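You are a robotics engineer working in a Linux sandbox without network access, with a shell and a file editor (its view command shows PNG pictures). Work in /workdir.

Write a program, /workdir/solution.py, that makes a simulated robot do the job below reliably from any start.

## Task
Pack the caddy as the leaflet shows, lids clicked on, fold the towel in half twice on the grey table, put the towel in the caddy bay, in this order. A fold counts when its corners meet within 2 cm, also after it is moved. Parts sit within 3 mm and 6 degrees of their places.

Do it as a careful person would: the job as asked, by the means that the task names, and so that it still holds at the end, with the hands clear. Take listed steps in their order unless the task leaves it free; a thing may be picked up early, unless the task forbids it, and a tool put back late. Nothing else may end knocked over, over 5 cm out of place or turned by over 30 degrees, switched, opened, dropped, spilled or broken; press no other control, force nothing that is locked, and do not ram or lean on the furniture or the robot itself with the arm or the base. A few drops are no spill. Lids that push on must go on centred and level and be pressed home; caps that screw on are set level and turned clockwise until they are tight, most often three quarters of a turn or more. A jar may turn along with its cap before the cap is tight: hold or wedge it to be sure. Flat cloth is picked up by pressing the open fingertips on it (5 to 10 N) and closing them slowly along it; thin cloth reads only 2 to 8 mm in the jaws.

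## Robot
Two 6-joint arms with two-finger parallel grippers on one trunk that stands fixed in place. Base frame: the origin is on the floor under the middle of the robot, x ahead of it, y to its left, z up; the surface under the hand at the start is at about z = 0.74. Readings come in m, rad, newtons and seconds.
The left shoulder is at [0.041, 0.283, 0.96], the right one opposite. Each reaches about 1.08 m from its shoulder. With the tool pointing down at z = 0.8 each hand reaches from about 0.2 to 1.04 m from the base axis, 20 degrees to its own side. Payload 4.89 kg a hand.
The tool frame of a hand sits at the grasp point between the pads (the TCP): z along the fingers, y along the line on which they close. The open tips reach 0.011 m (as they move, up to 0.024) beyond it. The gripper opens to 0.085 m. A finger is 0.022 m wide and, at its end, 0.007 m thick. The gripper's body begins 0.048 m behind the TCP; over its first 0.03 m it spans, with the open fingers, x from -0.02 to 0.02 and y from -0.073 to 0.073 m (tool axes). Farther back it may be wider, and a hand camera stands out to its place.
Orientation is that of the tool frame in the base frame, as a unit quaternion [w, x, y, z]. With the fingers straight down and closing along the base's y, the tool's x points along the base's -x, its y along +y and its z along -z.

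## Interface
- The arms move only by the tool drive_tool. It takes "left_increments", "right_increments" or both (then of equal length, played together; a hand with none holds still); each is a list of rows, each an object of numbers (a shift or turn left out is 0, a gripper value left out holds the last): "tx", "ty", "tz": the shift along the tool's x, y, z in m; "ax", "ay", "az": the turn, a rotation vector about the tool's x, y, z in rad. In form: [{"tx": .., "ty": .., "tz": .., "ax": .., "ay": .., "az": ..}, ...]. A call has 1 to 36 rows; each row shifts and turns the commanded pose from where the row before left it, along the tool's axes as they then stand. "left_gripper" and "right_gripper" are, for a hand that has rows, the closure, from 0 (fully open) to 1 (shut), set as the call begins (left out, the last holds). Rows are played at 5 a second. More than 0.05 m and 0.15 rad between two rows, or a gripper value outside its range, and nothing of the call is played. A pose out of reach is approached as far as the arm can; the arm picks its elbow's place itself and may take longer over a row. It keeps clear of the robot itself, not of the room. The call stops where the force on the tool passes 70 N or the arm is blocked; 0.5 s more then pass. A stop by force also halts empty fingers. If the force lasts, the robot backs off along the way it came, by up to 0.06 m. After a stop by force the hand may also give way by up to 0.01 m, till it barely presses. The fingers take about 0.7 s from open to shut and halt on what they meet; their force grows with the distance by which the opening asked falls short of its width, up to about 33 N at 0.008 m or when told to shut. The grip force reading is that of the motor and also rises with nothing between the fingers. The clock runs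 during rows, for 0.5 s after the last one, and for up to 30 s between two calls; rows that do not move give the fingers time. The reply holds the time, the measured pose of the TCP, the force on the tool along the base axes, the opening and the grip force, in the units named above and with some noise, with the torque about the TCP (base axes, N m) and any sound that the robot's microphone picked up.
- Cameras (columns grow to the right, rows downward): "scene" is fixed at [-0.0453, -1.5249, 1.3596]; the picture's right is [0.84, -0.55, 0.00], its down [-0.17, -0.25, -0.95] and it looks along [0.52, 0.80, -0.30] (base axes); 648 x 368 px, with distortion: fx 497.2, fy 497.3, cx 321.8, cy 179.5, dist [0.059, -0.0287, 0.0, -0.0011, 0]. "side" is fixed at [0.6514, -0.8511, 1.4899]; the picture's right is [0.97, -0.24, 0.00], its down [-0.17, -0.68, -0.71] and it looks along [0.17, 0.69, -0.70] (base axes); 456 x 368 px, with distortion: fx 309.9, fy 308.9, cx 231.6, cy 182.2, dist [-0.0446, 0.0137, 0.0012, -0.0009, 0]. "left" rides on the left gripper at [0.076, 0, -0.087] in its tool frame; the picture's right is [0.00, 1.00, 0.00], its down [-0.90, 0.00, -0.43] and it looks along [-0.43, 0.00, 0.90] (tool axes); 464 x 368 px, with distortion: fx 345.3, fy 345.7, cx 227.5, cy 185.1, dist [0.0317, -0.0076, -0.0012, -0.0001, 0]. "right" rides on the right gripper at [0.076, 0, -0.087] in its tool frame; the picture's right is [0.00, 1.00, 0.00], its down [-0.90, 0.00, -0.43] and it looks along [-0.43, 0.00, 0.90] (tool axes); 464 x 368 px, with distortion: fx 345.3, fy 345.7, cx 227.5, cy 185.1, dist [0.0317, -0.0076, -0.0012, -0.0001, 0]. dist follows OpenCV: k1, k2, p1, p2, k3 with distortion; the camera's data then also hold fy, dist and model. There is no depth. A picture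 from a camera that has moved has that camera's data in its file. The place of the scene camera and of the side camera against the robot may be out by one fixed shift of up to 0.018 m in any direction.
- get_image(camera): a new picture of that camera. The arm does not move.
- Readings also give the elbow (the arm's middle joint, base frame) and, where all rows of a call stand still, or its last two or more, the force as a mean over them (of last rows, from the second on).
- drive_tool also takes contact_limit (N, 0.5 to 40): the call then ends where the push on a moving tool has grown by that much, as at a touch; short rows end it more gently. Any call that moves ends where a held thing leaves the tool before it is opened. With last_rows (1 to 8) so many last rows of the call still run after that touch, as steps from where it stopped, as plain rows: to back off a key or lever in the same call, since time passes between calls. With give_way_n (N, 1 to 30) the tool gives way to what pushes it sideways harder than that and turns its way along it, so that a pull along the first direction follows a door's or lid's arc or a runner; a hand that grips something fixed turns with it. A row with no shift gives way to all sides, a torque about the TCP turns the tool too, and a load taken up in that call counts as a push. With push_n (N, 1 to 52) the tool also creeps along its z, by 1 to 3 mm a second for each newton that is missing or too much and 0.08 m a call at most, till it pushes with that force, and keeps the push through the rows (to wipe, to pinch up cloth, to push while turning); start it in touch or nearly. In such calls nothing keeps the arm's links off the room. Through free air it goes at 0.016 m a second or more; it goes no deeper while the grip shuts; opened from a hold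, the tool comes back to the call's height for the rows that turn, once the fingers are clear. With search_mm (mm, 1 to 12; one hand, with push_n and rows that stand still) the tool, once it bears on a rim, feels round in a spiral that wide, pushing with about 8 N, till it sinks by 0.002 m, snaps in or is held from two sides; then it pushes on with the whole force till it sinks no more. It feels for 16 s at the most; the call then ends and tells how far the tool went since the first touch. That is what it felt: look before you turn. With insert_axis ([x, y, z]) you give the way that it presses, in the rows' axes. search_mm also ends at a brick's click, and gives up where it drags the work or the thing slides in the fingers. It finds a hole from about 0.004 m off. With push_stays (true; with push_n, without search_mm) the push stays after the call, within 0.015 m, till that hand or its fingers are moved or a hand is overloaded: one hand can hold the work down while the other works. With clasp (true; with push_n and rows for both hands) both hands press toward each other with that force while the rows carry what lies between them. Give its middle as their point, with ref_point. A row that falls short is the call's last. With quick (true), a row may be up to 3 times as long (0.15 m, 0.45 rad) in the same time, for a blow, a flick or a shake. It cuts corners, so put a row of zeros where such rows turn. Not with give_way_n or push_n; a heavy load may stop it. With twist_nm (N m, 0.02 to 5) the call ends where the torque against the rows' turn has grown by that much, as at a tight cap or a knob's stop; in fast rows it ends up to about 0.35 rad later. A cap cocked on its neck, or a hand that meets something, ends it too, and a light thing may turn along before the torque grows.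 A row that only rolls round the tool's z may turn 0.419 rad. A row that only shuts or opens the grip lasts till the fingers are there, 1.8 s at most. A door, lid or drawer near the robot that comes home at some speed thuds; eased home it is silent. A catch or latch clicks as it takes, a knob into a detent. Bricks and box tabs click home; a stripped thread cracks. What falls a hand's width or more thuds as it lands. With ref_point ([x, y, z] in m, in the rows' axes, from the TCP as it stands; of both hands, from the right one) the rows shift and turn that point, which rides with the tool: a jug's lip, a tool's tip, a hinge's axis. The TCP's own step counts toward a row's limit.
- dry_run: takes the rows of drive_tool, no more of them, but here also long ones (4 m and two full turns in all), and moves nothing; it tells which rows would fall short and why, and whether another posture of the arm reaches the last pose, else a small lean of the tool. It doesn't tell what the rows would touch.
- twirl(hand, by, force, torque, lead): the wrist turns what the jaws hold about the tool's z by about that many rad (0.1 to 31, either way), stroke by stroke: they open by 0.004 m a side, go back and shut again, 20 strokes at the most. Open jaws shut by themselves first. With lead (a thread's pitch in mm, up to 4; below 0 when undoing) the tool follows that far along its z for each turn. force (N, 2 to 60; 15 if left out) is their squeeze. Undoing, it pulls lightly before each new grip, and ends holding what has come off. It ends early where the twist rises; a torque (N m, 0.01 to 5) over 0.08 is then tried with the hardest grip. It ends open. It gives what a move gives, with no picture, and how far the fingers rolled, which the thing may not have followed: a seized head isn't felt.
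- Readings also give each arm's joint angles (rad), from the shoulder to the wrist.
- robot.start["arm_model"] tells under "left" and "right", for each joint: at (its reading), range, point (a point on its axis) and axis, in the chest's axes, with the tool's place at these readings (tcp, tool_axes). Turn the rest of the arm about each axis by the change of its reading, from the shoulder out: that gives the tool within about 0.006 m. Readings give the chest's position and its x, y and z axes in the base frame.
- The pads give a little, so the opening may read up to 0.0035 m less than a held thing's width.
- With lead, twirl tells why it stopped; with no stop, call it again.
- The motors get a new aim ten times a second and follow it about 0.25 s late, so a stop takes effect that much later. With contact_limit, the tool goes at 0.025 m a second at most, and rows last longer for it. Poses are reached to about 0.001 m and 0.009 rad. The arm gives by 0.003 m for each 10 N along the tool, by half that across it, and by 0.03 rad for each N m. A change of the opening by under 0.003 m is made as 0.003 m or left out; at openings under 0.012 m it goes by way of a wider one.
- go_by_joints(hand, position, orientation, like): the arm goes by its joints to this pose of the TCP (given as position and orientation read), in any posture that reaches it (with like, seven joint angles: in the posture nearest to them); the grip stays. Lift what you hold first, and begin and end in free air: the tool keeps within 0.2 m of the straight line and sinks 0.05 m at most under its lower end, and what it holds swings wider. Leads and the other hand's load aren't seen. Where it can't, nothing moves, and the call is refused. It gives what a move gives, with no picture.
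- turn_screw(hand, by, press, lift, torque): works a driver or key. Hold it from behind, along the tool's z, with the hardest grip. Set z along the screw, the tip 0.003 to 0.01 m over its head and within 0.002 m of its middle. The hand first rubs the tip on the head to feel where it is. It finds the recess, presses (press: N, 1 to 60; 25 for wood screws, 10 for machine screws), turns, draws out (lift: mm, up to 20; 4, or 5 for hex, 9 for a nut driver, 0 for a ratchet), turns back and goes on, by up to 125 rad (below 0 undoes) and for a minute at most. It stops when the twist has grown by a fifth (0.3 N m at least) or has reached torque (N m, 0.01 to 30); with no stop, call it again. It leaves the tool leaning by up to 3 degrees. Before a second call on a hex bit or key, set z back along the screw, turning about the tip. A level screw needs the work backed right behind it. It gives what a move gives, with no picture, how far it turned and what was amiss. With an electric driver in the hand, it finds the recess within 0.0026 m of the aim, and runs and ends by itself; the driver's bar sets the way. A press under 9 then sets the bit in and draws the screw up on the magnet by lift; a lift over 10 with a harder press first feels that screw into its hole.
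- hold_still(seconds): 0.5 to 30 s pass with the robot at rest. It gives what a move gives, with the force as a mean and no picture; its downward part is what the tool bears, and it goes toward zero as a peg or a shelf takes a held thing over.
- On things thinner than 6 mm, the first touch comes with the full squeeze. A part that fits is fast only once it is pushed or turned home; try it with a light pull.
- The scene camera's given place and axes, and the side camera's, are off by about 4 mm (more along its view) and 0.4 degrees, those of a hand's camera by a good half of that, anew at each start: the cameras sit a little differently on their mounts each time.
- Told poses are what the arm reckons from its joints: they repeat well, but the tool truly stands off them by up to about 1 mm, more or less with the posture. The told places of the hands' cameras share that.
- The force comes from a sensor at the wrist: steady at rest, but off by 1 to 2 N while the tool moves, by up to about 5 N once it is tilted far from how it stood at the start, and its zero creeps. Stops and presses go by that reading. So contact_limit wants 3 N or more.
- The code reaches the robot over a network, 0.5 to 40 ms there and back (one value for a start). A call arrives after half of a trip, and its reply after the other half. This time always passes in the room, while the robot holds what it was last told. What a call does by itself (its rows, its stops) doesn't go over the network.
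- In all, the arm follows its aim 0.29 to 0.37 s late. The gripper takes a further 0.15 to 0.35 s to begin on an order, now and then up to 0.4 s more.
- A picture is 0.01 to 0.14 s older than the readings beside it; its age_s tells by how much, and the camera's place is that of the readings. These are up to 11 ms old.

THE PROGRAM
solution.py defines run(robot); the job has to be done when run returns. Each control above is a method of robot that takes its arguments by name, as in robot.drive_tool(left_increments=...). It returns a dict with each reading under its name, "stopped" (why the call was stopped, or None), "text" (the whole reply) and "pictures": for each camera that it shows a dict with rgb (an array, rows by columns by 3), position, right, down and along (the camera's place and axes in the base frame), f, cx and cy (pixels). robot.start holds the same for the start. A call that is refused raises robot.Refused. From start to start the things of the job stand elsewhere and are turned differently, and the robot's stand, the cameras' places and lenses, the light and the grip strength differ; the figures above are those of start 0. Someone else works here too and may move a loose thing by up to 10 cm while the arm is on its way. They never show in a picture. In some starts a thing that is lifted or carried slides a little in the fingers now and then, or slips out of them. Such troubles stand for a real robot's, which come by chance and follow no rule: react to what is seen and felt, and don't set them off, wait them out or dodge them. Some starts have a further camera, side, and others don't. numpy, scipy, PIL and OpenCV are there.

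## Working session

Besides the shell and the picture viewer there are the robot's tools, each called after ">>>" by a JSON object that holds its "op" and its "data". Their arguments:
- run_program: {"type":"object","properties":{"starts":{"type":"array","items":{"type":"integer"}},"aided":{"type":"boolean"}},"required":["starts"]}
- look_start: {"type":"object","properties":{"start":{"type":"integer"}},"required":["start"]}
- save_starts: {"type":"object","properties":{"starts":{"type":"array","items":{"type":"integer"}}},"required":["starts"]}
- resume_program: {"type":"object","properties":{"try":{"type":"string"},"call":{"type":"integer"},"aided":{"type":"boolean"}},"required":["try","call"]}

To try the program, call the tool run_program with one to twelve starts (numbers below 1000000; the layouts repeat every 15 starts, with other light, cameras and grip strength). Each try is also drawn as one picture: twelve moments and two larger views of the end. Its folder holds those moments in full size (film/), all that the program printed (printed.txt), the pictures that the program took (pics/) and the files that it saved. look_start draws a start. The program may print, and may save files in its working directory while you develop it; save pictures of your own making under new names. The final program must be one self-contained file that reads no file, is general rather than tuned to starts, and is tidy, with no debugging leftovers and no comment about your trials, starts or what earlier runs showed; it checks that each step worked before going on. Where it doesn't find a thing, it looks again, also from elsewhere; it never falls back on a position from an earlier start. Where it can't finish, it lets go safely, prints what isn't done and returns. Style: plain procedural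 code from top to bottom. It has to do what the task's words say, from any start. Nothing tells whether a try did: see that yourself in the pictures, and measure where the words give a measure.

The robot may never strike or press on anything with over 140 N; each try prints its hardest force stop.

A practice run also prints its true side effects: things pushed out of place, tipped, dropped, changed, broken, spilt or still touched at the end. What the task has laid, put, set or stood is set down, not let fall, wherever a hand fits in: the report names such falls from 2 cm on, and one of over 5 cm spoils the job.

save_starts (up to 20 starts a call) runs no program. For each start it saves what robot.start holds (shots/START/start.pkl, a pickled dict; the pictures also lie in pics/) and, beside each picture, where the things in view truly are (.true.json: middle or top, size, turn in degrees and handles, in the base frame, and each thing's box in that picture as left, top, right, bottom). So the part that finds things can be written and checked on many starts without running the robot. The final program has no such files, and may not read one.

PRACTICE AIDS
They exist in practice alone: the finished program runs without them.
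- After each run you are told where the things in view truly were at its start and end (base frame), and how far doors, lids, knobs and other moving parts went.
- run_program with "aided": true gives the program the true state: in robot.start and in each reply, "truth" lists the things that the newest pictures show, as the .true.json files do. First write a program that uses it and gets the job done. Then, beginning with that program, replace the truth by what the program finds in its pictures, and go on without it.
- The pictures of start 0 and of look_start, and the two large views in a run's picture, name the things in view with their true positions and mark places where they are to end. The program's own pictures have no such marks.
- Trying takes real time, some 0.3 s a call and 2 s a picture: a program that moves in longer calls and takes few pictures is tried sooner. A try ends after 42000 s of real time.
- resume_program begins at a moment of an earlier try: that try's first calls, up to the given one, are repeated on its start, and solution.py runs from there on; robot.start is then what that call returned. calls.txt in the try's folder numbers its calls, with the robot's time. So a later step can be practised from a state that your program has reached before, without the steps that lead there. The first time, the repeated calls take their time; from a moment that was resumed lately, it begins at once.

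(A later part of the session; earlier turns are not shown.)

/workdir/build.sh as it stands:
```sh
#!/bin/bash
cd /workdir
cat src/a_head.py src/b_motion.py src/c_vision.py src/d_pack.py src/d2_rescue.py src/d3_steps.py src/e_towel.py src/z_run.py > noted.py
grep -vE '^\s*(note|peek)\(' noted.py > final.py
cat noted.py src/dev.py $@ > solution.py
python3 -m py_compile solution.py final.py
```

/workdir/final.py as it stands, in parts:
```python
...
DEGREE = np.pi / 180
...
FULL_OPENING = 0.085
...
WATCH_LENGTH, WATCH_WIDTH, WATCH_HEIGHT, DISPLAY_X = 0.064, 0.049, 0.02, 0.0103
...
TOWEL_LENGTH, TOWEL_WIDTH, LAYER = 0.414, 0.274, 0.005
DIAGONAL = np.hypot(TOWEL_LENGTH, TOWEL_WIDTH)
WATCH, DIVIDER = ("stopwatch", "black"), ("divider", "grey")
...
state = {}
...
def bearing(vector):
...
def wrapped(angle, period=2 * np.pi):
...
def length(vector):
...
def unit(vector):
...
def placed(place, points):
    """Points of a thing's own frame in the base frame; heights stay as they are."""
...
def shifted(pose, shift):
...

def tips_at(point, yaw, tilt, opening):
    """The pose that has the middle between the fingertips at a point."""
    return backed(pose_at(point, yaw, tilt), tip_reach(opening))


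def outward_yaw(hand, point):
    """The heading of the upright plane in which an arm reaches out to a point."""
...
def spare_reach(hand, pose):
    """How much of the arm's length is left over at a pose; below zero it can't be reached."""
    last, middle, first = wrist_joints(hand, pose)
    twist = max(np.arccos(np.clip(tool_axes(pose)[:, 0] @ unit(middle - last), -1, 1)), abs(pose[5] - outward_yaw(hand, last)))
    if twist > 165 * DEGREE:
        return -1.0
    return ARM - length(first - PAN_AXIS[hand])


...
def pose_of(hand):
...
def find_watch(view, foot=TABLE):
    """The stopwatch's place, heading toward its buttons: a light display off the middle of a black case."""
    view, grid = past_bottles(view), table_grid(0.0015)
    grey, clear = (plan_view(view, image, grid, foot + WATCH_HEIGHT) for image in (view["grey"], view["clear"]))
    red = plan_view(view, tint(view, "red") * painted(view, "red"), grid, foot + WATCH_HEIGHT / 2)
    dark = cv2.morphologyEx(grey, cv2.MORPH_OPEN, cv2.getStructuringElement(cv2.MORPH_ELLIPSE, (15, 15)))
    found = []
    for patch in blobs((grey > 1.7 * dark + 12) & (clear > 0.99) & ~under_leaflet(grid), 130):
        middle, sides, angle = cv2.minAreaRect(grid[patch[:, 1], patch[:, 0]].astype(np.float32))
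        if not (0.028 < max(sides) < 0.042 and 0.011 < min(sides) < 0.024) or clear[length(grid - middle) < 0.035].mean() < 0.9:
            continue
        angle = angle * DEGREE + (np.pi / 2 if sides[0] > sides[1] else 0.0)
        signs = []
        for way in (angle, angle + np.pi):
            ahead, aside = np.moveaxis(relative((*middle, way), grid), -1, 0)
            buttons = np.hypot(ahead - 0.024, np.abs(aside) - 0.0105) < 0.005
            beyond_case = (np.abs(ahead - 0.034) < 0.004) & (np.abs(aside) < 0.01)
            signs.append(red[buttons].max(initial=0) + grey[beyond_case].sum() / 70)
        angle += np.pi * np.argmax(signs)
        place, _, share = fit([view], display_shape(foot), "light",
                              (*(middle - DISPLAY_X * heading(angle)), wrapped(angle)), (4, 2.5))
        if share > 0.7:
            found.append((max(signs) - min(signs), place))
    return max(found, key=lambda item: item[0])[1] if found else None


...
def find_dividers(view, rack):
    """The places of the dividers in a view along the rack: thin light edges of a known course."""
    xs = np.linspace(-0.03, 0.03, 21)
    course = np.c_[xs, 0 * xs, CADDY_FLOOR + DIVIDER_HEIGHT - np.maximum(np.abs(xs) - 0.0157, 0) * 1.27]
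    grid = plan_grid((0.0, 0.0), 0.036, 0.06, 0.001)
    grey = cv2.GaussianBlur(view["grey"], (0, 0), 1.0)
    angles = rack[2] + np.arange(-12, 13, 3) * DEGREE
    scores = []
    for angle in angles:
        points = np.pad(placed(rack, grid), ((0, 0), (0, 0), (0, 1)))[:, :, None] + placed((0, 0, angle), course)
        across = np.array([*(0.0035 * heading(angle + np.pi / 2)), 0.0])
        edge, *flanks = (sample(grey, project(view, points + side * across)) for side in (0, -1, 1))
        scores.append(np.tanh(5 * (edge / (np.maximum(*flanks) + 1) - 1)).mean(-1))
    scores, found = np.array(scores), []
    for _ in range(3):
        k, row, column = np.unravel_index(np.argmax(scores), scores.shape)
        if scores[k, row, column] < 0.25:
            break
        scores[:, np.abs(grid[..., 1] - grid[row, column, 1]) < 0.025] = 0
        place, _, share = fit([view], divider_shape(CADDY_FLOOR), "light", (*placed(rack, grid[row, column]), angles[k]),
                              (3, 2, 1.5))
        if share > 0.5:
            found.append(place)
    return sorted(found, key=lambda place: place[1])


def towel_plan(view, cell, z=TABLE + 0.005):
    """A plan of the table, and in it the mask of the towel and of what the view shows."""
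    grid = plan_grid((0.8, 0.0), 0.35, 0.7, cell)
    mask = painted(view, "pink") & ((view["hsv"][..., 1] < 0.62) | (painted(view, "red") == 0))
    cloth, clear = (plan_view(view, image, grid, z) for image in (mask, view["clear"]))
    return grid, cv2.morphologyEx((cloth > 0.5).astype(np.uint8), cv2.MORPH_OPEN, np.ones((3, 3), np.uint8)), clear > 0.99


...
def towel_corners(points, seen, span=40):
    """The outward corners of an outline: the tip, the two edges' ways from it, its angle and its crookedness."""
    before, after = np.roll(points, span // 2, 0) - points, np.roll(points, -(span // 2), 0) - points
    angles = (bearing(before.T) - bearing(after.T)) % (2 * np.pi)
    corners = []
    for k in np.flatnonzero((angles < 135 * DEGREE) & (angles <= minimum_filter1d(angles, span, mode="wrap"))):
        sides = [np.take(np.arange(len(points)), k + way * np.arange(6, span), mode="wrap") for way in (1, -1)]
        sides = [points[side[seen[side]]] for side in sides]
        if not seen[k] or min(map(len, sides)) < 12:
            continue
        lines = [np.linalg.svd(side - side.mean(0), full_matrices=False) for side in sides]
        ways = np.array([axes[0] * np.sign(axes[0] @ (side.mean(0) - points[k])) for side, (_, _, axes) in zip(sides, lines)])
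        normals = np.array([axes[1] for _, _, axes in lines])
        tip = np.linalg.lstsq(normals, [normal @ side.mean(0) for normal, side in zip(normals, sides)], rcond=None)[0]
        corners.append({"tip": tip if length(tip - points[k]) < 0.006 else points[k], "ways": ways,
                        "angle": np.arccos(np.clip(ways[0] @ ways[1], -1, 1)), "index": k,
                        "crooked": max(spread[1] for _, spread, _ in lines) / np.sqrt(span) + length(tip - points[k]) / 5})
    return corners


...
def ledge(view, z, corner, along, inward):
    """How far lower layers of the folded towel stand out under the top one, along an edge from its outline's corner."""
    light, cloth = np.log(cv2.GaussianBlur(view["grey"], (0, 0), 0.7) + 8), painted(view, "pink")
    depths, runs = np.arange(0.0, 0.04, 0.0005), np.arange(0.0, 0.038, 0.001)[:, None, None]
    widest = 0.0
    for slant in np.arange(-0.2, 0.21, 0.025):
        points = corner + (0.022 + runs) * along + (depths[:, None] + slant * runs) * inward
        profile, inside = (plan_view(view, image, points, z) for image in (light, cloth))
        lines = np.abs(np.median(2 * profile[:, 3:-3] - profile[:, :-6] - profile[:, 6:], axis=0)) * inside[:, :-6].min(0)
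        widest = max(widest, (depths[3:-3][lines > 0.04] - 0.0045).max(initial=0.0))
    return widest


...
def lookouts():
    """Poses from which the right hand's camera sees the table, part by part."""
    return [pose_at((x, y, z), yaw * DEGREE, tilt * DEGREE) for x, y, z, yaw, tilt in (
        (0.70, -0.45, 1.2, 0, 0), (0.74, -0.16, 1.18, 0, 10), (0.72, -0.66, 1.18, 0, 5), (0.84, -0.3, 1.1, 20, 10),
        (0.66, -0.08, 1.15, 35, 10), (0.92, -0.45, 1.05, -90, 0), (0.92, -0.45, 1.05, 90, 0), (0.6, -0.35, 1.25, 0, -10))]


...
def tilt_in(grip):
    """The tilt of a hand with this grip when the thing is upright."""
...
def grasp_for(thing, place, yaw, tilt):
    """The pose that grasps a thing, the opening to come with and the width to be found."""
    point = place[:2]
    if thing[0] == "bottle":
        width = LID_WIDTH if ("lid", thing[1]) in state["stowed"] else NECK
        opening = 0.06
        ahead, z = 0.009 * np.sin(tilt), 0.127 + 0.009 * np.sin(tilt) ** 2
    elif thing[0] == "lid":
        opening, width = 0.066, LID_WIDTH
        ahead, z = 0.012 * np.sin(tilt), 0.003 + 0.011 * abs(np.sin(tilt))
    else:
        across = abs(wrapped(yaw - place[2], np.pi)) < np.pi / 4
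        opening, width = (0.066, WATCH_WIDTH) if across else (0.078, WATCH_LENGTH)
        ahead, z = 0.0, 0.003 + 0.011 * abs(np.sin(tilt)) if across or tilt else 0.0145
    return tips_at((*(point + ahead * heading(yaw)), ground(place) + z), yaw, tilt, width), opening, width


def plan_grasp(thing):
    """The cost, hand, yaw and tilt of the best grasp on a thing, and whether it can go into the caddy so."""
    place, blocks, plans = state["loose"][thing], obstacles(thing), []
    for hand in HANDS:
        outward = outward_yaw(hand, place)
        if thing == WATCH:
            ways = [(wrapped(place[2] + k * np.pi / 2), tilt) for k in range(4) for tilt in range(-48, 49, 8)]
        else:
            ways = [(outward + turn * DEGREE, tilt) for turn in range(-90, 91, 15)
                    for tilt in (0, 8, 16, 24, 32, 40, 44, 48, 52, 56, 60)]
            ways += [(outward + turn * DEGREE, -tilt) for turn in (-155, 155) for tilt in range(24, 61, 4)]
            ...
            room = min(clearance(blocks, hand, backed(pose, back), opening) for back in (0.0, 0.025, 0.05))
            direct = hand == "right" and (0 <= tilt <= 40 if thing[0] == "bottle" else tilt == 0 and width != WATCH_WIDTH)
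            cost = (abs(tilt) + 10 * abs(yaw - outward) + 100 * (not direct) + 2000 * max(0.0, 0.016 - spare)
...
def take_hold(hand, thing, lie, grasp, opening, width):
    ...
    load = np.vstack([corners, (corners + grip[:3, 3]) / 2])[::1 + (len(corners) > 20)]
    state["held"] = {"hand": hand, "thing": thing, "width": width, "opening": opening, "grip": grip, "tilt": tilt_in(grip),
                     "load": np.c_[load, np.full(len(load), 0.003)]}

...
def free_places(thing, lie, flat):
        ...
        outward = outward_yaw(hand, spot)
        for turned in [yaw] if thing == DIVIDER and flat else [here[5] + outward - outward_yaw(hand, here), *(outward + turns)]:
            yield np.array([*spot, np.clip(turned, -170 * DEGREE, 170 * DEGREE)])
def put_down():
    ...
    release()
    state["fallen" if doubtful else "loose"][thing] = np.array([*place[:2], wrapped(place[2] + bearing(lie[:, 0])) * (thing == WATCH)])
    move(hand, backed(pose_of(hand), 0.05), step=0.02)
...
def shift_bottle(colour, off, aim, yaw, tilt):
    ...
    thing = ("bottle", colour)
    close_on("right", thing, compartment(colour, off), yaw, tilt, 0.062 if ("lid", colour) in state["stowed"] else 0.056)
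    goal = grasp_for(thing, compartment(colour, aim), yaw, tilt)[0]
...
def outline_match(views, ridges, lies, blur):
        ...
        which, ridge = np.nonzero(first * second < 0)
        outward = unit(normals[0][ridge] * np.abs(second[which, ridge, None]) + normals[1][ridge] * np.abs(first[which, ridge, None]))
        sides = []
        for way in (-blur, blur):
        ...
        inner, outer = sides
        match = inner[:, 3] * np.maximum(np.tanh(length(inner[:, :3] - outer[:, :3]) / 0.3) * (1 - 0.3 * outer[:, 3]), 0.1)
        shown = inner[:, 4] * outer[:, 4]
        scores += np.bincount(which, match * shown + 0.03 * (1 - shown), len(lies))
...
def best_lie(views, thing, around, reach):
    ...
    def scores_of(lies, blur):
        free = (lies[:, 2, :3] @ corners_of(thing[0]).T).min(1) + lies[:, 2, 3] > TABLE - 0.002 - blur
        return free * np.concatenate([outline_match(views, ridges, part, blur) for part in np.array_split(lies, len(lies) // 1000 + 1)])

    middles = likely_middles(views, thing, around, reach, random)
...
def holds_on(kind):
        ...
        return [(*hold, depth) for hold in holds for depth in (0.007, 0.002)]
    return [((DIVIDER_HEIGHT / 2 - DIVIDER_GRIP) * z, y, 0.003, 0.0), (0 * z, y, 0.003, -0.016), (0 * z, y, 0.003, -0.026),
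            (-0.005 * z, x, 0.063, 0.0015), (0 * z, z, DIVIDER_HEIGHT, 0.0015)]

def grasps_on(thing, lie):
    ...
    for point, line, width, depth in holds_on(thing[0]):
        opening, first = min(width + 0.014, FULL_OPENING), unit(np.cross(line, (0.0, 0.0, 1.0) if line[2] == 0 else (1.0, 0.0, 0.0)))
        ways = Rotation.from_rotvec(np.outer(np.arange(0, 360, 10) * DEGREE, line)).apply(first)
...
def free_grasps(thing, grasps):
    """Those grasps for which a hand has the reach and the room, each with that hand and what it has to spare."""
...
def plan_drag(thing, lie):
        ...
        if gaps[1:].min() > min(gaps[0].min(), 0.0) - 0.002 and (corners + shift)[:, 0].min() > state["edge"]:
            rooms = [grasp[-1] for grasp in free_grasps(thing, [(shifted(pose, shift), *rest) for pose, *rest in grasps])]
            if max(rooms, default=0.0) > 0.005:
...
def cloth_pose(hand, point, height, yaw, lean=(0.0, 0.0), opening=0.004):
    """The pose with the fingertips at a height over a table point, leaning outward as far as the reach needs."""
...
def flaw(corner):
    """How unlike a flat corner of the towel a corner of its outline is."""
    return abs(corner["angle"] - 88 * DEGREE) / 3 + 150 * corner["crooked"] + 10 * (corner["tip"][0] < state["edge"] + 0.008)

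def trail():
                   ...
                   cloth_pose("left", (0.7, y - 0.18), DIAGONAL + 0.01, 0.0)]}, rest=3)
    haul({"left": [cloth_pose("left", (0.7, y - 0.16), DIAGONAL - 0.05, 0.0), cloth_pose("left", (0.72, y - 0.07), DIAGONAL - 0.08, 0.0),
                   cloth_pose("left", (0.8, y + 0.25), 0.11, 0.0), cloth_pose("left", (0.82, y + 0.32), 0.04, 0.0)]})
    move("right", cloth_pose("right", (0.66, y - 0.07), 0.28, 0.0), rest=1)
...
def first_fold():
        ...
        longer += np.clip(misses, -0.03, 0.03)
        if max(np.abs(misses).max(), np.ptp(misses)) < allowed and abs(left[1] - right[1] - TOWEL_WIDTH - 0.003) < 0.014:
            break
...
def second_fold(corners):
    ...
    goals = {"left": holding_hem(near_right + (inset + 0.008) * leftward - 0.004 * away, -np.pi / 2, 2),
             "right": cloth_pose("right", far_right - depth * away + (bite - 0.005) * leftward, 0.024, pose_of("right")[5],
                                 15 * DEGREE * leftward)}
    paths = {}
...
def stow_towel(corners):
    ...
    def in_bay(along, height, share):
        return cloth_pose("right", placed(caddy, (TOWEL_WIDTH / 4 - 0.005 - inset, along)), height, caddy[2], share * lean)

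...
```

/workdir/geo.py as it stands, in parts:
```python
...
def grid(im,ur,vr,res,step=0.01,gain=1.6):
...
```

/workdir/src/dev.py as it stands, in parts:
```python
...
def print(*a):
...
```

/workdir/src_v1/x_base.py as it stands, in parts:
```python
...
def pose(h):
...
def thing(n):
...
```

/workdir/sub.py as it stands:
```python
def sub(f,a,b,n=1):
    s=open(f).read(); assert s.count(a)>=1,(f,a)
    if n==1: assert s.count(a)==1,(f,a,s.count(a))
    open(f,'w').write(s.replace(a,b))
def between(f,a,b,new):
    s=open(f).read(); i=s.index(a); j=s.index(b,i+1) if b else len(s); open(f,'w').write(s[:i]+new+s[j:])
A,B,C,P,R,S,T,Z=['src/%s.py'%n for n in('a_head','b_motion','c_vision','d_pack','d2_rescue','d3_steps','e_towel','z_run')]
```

```bash
cd /workdir; cp final.py final_before_wrap.py; cat > e2.py <<'EOF'
from sub import *
sub(A,'''@ unit(middle - last), -1, 1)), abs(pose[5] - outward_yaw(hand, last)))''','''@ unit(middle - last), -1, 1)),
                abs(pose[5] - outward_yaw(hand, last)))''')
sub(C,'''        if not (0.028 < max(sides) < 0.042 and 0.011 < min(sides) < 0.024) or clear[length(grid - middle) < 0.035].mean() < 0.9:''',
'''        if (not (0.028 < max(sides) < 0.042 and 0.011 < min(sides) < 0.024)
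                or clear[length(grid - middle) < 0.035].mean() < 0.9):''')
sub(C,'''"light", (*placed(rack, grid[row, column]), angles[k]),
                              (3, 2, 1.5))''','''"light",
                              (*placed(rack, grid[row, column]), angles[k]), (3, 2, 1.5))''')
sub(C,'''    return grid, cv2.morphologyEx((cloth > 0.5).astype(np.uint8), cv2.MORPH_OPEN, np.ones((3, 3), np.uint8)), clear > 0.99''',
'''    return (grid, cv2.morphologyEx((cloth > 0.5).astype(np.uint8), cv2.MORPH_OPEN, np.ones((3, 3), np.uint8)),
            clear > 0.99)''')
sub(C,'''(side.mean(0) - points[k])) for side, (_, _, axes) in zip(sides, lines)])''','''(side.mean(0) - points[k]))
                         for side, (_, _, axes) in zip(sides, lines)])''')
sub(C,'''/ np.sqrt(span) + length(tip - points[k]) / 5})''','''/ np.sqrt(span)
                        + length(tip - points[k]) / 5})''')
sub(C,'''        lines = np.abs(np.median(2 * profile[:, 3:-3] - profile[:, :-6] - profile[:, 6:], axis=0)) * inside[:, :-6].min(0)''',
'''        lines = (np.abs(np.median(2 * profile[:, 3:-3] - profile[:, :-6] - profile[:, 6:], axis=0))
                 * inside[:, :-6].min(0))''')
sub(R,'''np.abs(second[which, ridge, None]) + normals[1]''','''np.abs(second[which, ridge, None])
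                       + normals[1]''')
sub(R,'''/ 0.3) * (1 - 0.3 * outer[:, 3]), 0.1)''','''/ 0.3)
                                         * (1 - 0.3 * outer[:, 3]), 0.1)''')
sub(R,'''part, blur) for part in np.array_split''','''part, blur)
                                      for part in np.array_split''')
sub(R,'''(0 * z, y, 0.003, -0.016), (0 * z, y, 0.003, -0.026),
            (-0.005''','''(0 * z, y, 0.003, -0.016),
            (0 * z, y, 0.003, -0.026), (-0.005''')
sub(R,'''        opening, first = min(width + 0.014, FULL_OPENING), unit(np.cross(line, (0.0, 0.0, 1.0) if line[2] == 0 else (1.0, 0.0, 0.0)))''',
'''        opening = min(width + 0.014, FULL_OPENING)
        first = unit(np.cross(line, (0.0, 0.0, 1.0) if line[2] == 0 else (1.0, 0.0, 0.0)))''')
sub(R,'''            rooms = [grasp[-1] for grasp in free_grasps(thing, [(shifted(pose, shift), *rest) for pose, *rest in grasps])]''',
'''            moved = [(shifted(pose, shift), *rest) for pose, *rest in grasps]
            rooms = [grasp[-1] for grasp in free_grasps(thing, moved)]''')
sub(P,'''(0.92, -0.45, 1.05, 90, 0), (0.6, -0.35, 1.25, 0, -10))]''','''(0.92, -0.45, 1.05, 90, 0),
        (0.6, -0.35, 1.25, 0, -10))]''')
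sub(P,'''if thing[0] == "bottle" else tilt == 0 and width != WATCH_WIDTH)''','''if thing[0] == "bottle"
                                          else tilt == 0 and width != WATCH_WIDTH)''')
sub(P,'''"grip": grip, "tilt": tilt_in(grip),
                     "load"''','''"grip": grip,
                     "tilt": tilt_in(grip), "load"''')
sub(P,'''        for turned in [yaw] if thing == DIVIDER and flat else [here[5] + outward - outward_yaw(hand, here), *(outward + turns)]:''',
'''        usual = [here[5] + outward - outward_yaw(hand, here), *(outward + turns)]
        for turned in [yaw] if thing == DIVIDER and flat else usual:''')
sub(P,'''    state["fallen" if doubtful else "loose"][thing] = np.array([*place[:2], wrapped(place[2] + bearing(lie[:, 0])) * (thing == WATCH)])''',
'''    turn = wrapped(place[2] + bearing(lie[:, 0])) * (thing == WATCH)
    state["fallen" if doubtful else "loose"][thing] = np.array([*place[:2], turn])''')
sub(P,'''yaw, tilt, 0.062 if ("lid", colour) in state["stowed"] else 0.056)''','''yaw, tilt,
             0.062 if ("lid", colour) in state["stowed"] else 0.056)''')
sub(T,'''    return abs(corner["angle"] - 88 * DEGREE) / 3 + 150 * corner["crooked"] + 10 * (corner["tip"][0] < state["edge"] + 0.008)''',
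'''    return (abs(corner["angle"] - 88 * DEGREE) / 3 + 150 * corner["crooked"]
            + 10 * (corner["tip"][0] < state["edge"] + 0.008))''')
sub(T,'''DIAGONAL - 0.05, 0.0), cloth_pose("left", (0.72, y - 0.07), DIAGONAL - 0.08, 0.0),''','''DIAGONAL - 0.05, 0.0),
                   cloth_pose("left", (0.72, y - 0.07), DIAGONAL - 0.08, 0.0),''')
sub(T,'''        if max(np.abs(misses).max(), np.ptp(misses)) < allowed and abs(left[1] - right[1] - TOWEL_WIDTH - 0.003) < 0.014:''',
'''        if (max(np.abs(misses).max(), np.ptp(misses)) < allowed
                and abs(left[1] - right[1] - TOWEL_WIDTH - 0.003) < 0.014):''')
sub(T,'''leftward, 0.024, pose_of("right")[5],
                                 15 * DEGREE * leftward)}''','''leftward, 0.024,
                                 pose_of("right")[5], 15 * DEGREE * leftward)}''')
sub(T,'''        return cloth_pose("right", placed(caddy, (TOWEL_WIDTH / 4 - 0.005 - inset, along)), height, caddy[2], share * lean)''',
'''        point = placed(caddy, (TOWEL_WIDTH / 4 - 0.005 - inset, along))
        return cloth_pose("right", point, height, caddy[2], share * lean)''')
EOF
python3 e2.py; ./build.sh; awk 'length>120 {print FILENAME": "FNR": "$0}' final.py
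python3 - <<'EOF'
import ast,difflib
a,b=[ast.unparse(ast.parse(open(f).read())).split('\n') for f in('/workdir/final_before_wrap.py','/workdir/final.py')]
for l in difflib.unified_diff(a,b,lineterm='',n=0): print(l[:200])
EOF
python3 -m pyflakes final.py 2>&1 | head; cat fake.py | head -40
```

```text
--- 
+++ 
@@ -1072 +1072,2 @@
-        for turned in [yaw] if thing == DIVIDER and flat else [here[5] + outward - outward_yaw(hand, here), *outward + turns]:
+        usual = [here[5] + outward - outward_yaw(hand, here), *outward + turns]
+        for turned in [yaw] if thing == DIVIDER and flat else usual:
@@ -1092 +1093,2 @@
-    state['fallen' if doubtful else 'loose'][thing] = np.array([*place[:2], wrapped(place[2] + bearing(lie[:, 0])) * (thing == WATCH)])
+    turn = wrapped(place[2] + bearing(lie[:, 0])) * (thing == WATCH)
+    state['fallen' if doubtful else 'loose'][thing] = np.array([*place[:2], turn])
@@ -1404 +1406,2 @@
-        opening, first = (min(width + 0.014, FULL_OPENING), unit(np.cross(line, (0.0, 0.0, 1.0) if line[2] == 0 else (1.0, 0.0, 0.0))))
+        opening = min(width + 0.014, FULL_OPENING)
+        first = unit(np.cross(line, (0.0, 0.0, 1.0) if line[2] == 0 else (1.0, 0.0, 0.0)))
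@@ -1456 +1459,2 @@
-            rooms = [grasp[-1] for grasp in free_grasps(thing, [(shifted(pose, shift), *rest) for pose, *rest in grasps])]
+            moved = [(shifted(pose, shift), *rest) for pose, *rest in grasps]
+            rooms = [grasp[-1] for grasp in free_grasps(thing, moved)]
@@ -1930 +1934,2 @@
-        return cloth_pose('right', placed(caddy, (TOWEL_WIDTH / 4 - 0.005 - inset, along)), height, caddy[2], share * lean)
+        point = placed(caddy, (TOWEL_WIDTH / 4 - 0.005 - inset, along))
+        return cloth_pose('right', point, height, caddy[2], share * lean)
python3.13: No module named pyflakes
# kinematic stand-in: catches coding errors and reach problems offline (no physics, no real pictures)
import json,sys,time,pickle
import numpy as np
src=open('/workdir/final.py').read()
exec(src); np.set_printoptions(precision=3,suppress=True,linewidth=200)
note=lambda *a:None
LOG=[]
class Fake:
    Refused=KeyError
    def __init__(s):
        s.p={'left':np.array([.58,.21,1.06]),'right':np.array([.68,-.38,1.04])}; s.R={h:POINTING_DOWN.copy() for h in HANDS}; s.o={h:.085 for h in HANDS}; s.t=0; s.start=s.rep()
    def rep(s):
        r={'text':'heard: snap','stopped':None,'t':s.t}
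        for h in HANDS:
            x,y,z,w=Rotation.from_matrix(s.R[h]).as_quat(); r.update({h+'_position':s.p[h].copy(),h+'_orientation':[w,x,y,z],h+'_opening':s.o[h],h+'_force':[0,0,0]})
        return r
    def drive_tool(s,**k):
        n=0
        for h in HANDS:
            if h+'_gripper' in k:
                s.o[h]=.085*(1-k[h+'_gripper'])
                if len(k[h+'_increments'])==1 and s.o[h]<.06 and round(s.o[h]+.008,4) in (NECK,LID_WIDTH,WATCH_LENGTH,WATCH_WIDTH): s.o[h]+=.008
                if s.o[h]<.002: s.o[h]=.009 if sys._getframe(4).f_code.co_name=="stow_towel" else .0058
            rows=k.get(h+'_increments',[]); n=max(n,len(rows))
            for r in rows:
                d=np.array([r.get(a,0) for a in('tx','ty','tz')]); a=np.array([r.get(a,0) for a in('ax','ay','az')])
                assert length(d)<=.05 and length(a)<=.15,(d,a)
                s.p[h]=s.p[h]+s.R[h]@d; s.R[h]=s.R[h]@Rotation.from_rotvec(a).as_matrix()
                state['reply']=s.rep(); pose=pose_of(h); LOG.append((h,pose,state['held'] and state['held']['thing']))
                if spare_reach(h,pose)<0: print('  out of reach',h,pose,spare_reach(h,pose),sys._getframe(4).f_code.co_name)
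        s.t+=n*.2+.5
        return s.rep()
def layout(s):
    T=json.load(open(f'/workdir/shots/{s}/pics/000_scene.true.json'))['things']; g=lambda n:[x for x in T if x['name']==n]
    b=g('caddy bay')[0]; robot=Fake(); state.clear()
    state.update(robot=robot,reply=robot.start,heard='',held=None,mouth={},order=list(COLOURS),caddy=np.array([*b['top'][:2],np.radians(b['yaw']+90)]),rack=np.array([*g('caddy divider')[1]['centre'][:2],0]),stowed=set(),loose={},racked=[],filled=[-.068,0,.068],fallen={},edge=.595)
    state.update(failed=[],leaflet=np.array([state['rack'][0]+.085,state['rack'][1]-.075,0]))
    tw=g('towel')[0]; cs=np.array(tw['corners'])[:,:2]; state['towel']=np.concatenate([np.linspace(a,b,8) for a,b in zip(cs,np.roll(cs,1,0))]); state['tw']=tw; state['bay0']=np.array(b['top'][:2])
    for k,n in(('bottle','sports bottle'),('lid','bottle lid')):
        for c,x in zip(COLOURS,g(n)): state['loose'][k,c]=np.array([*x['centre'][:2],0])
```

```bash
cd /workdir; sed -i "s#open('/workdir/final.py').read()#open('/workdir/noted.py').read()#" fake.py off.py; python3 t_pack.py 0 3 | tail -5; python3 t_towel.py | tail -5; ./build.sh
```

```text
0 sim 224 cpu 18.1
3 sim 231 cpu 19.3
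4 0.02 210 max q4 4.46 [8] (np.float64(0.0097926014343041), 'right', (0.77, -0.544, 0.807, 0.0, 0.698, 0.0))
7 0.02 210 max q4 4.46 [8] (np.float64(0.009792601434303971), 'right', (0.774, -0.455, 0.807, 0.0, 0.698, 0.0))
2 0.02 210 max q4 4.46 [8] (np.float64(0.00979260143430376), 'right', (0.764, -0.5, 0.807, 0.049, 0.696, -0.07))
5 0.068 210 max q4 4.59 [8] (np.float64(0.009792601434302313), 'right', (0.774, -0.405, 0.807, 0.0, 0.698, 0.0))
14 0.074 210 max q4 4.61 [8] (np.float64(0.009792601434302441), 'right', (0.76, -0.403, 0.807, -0.024, 0.698, 0.035))
```

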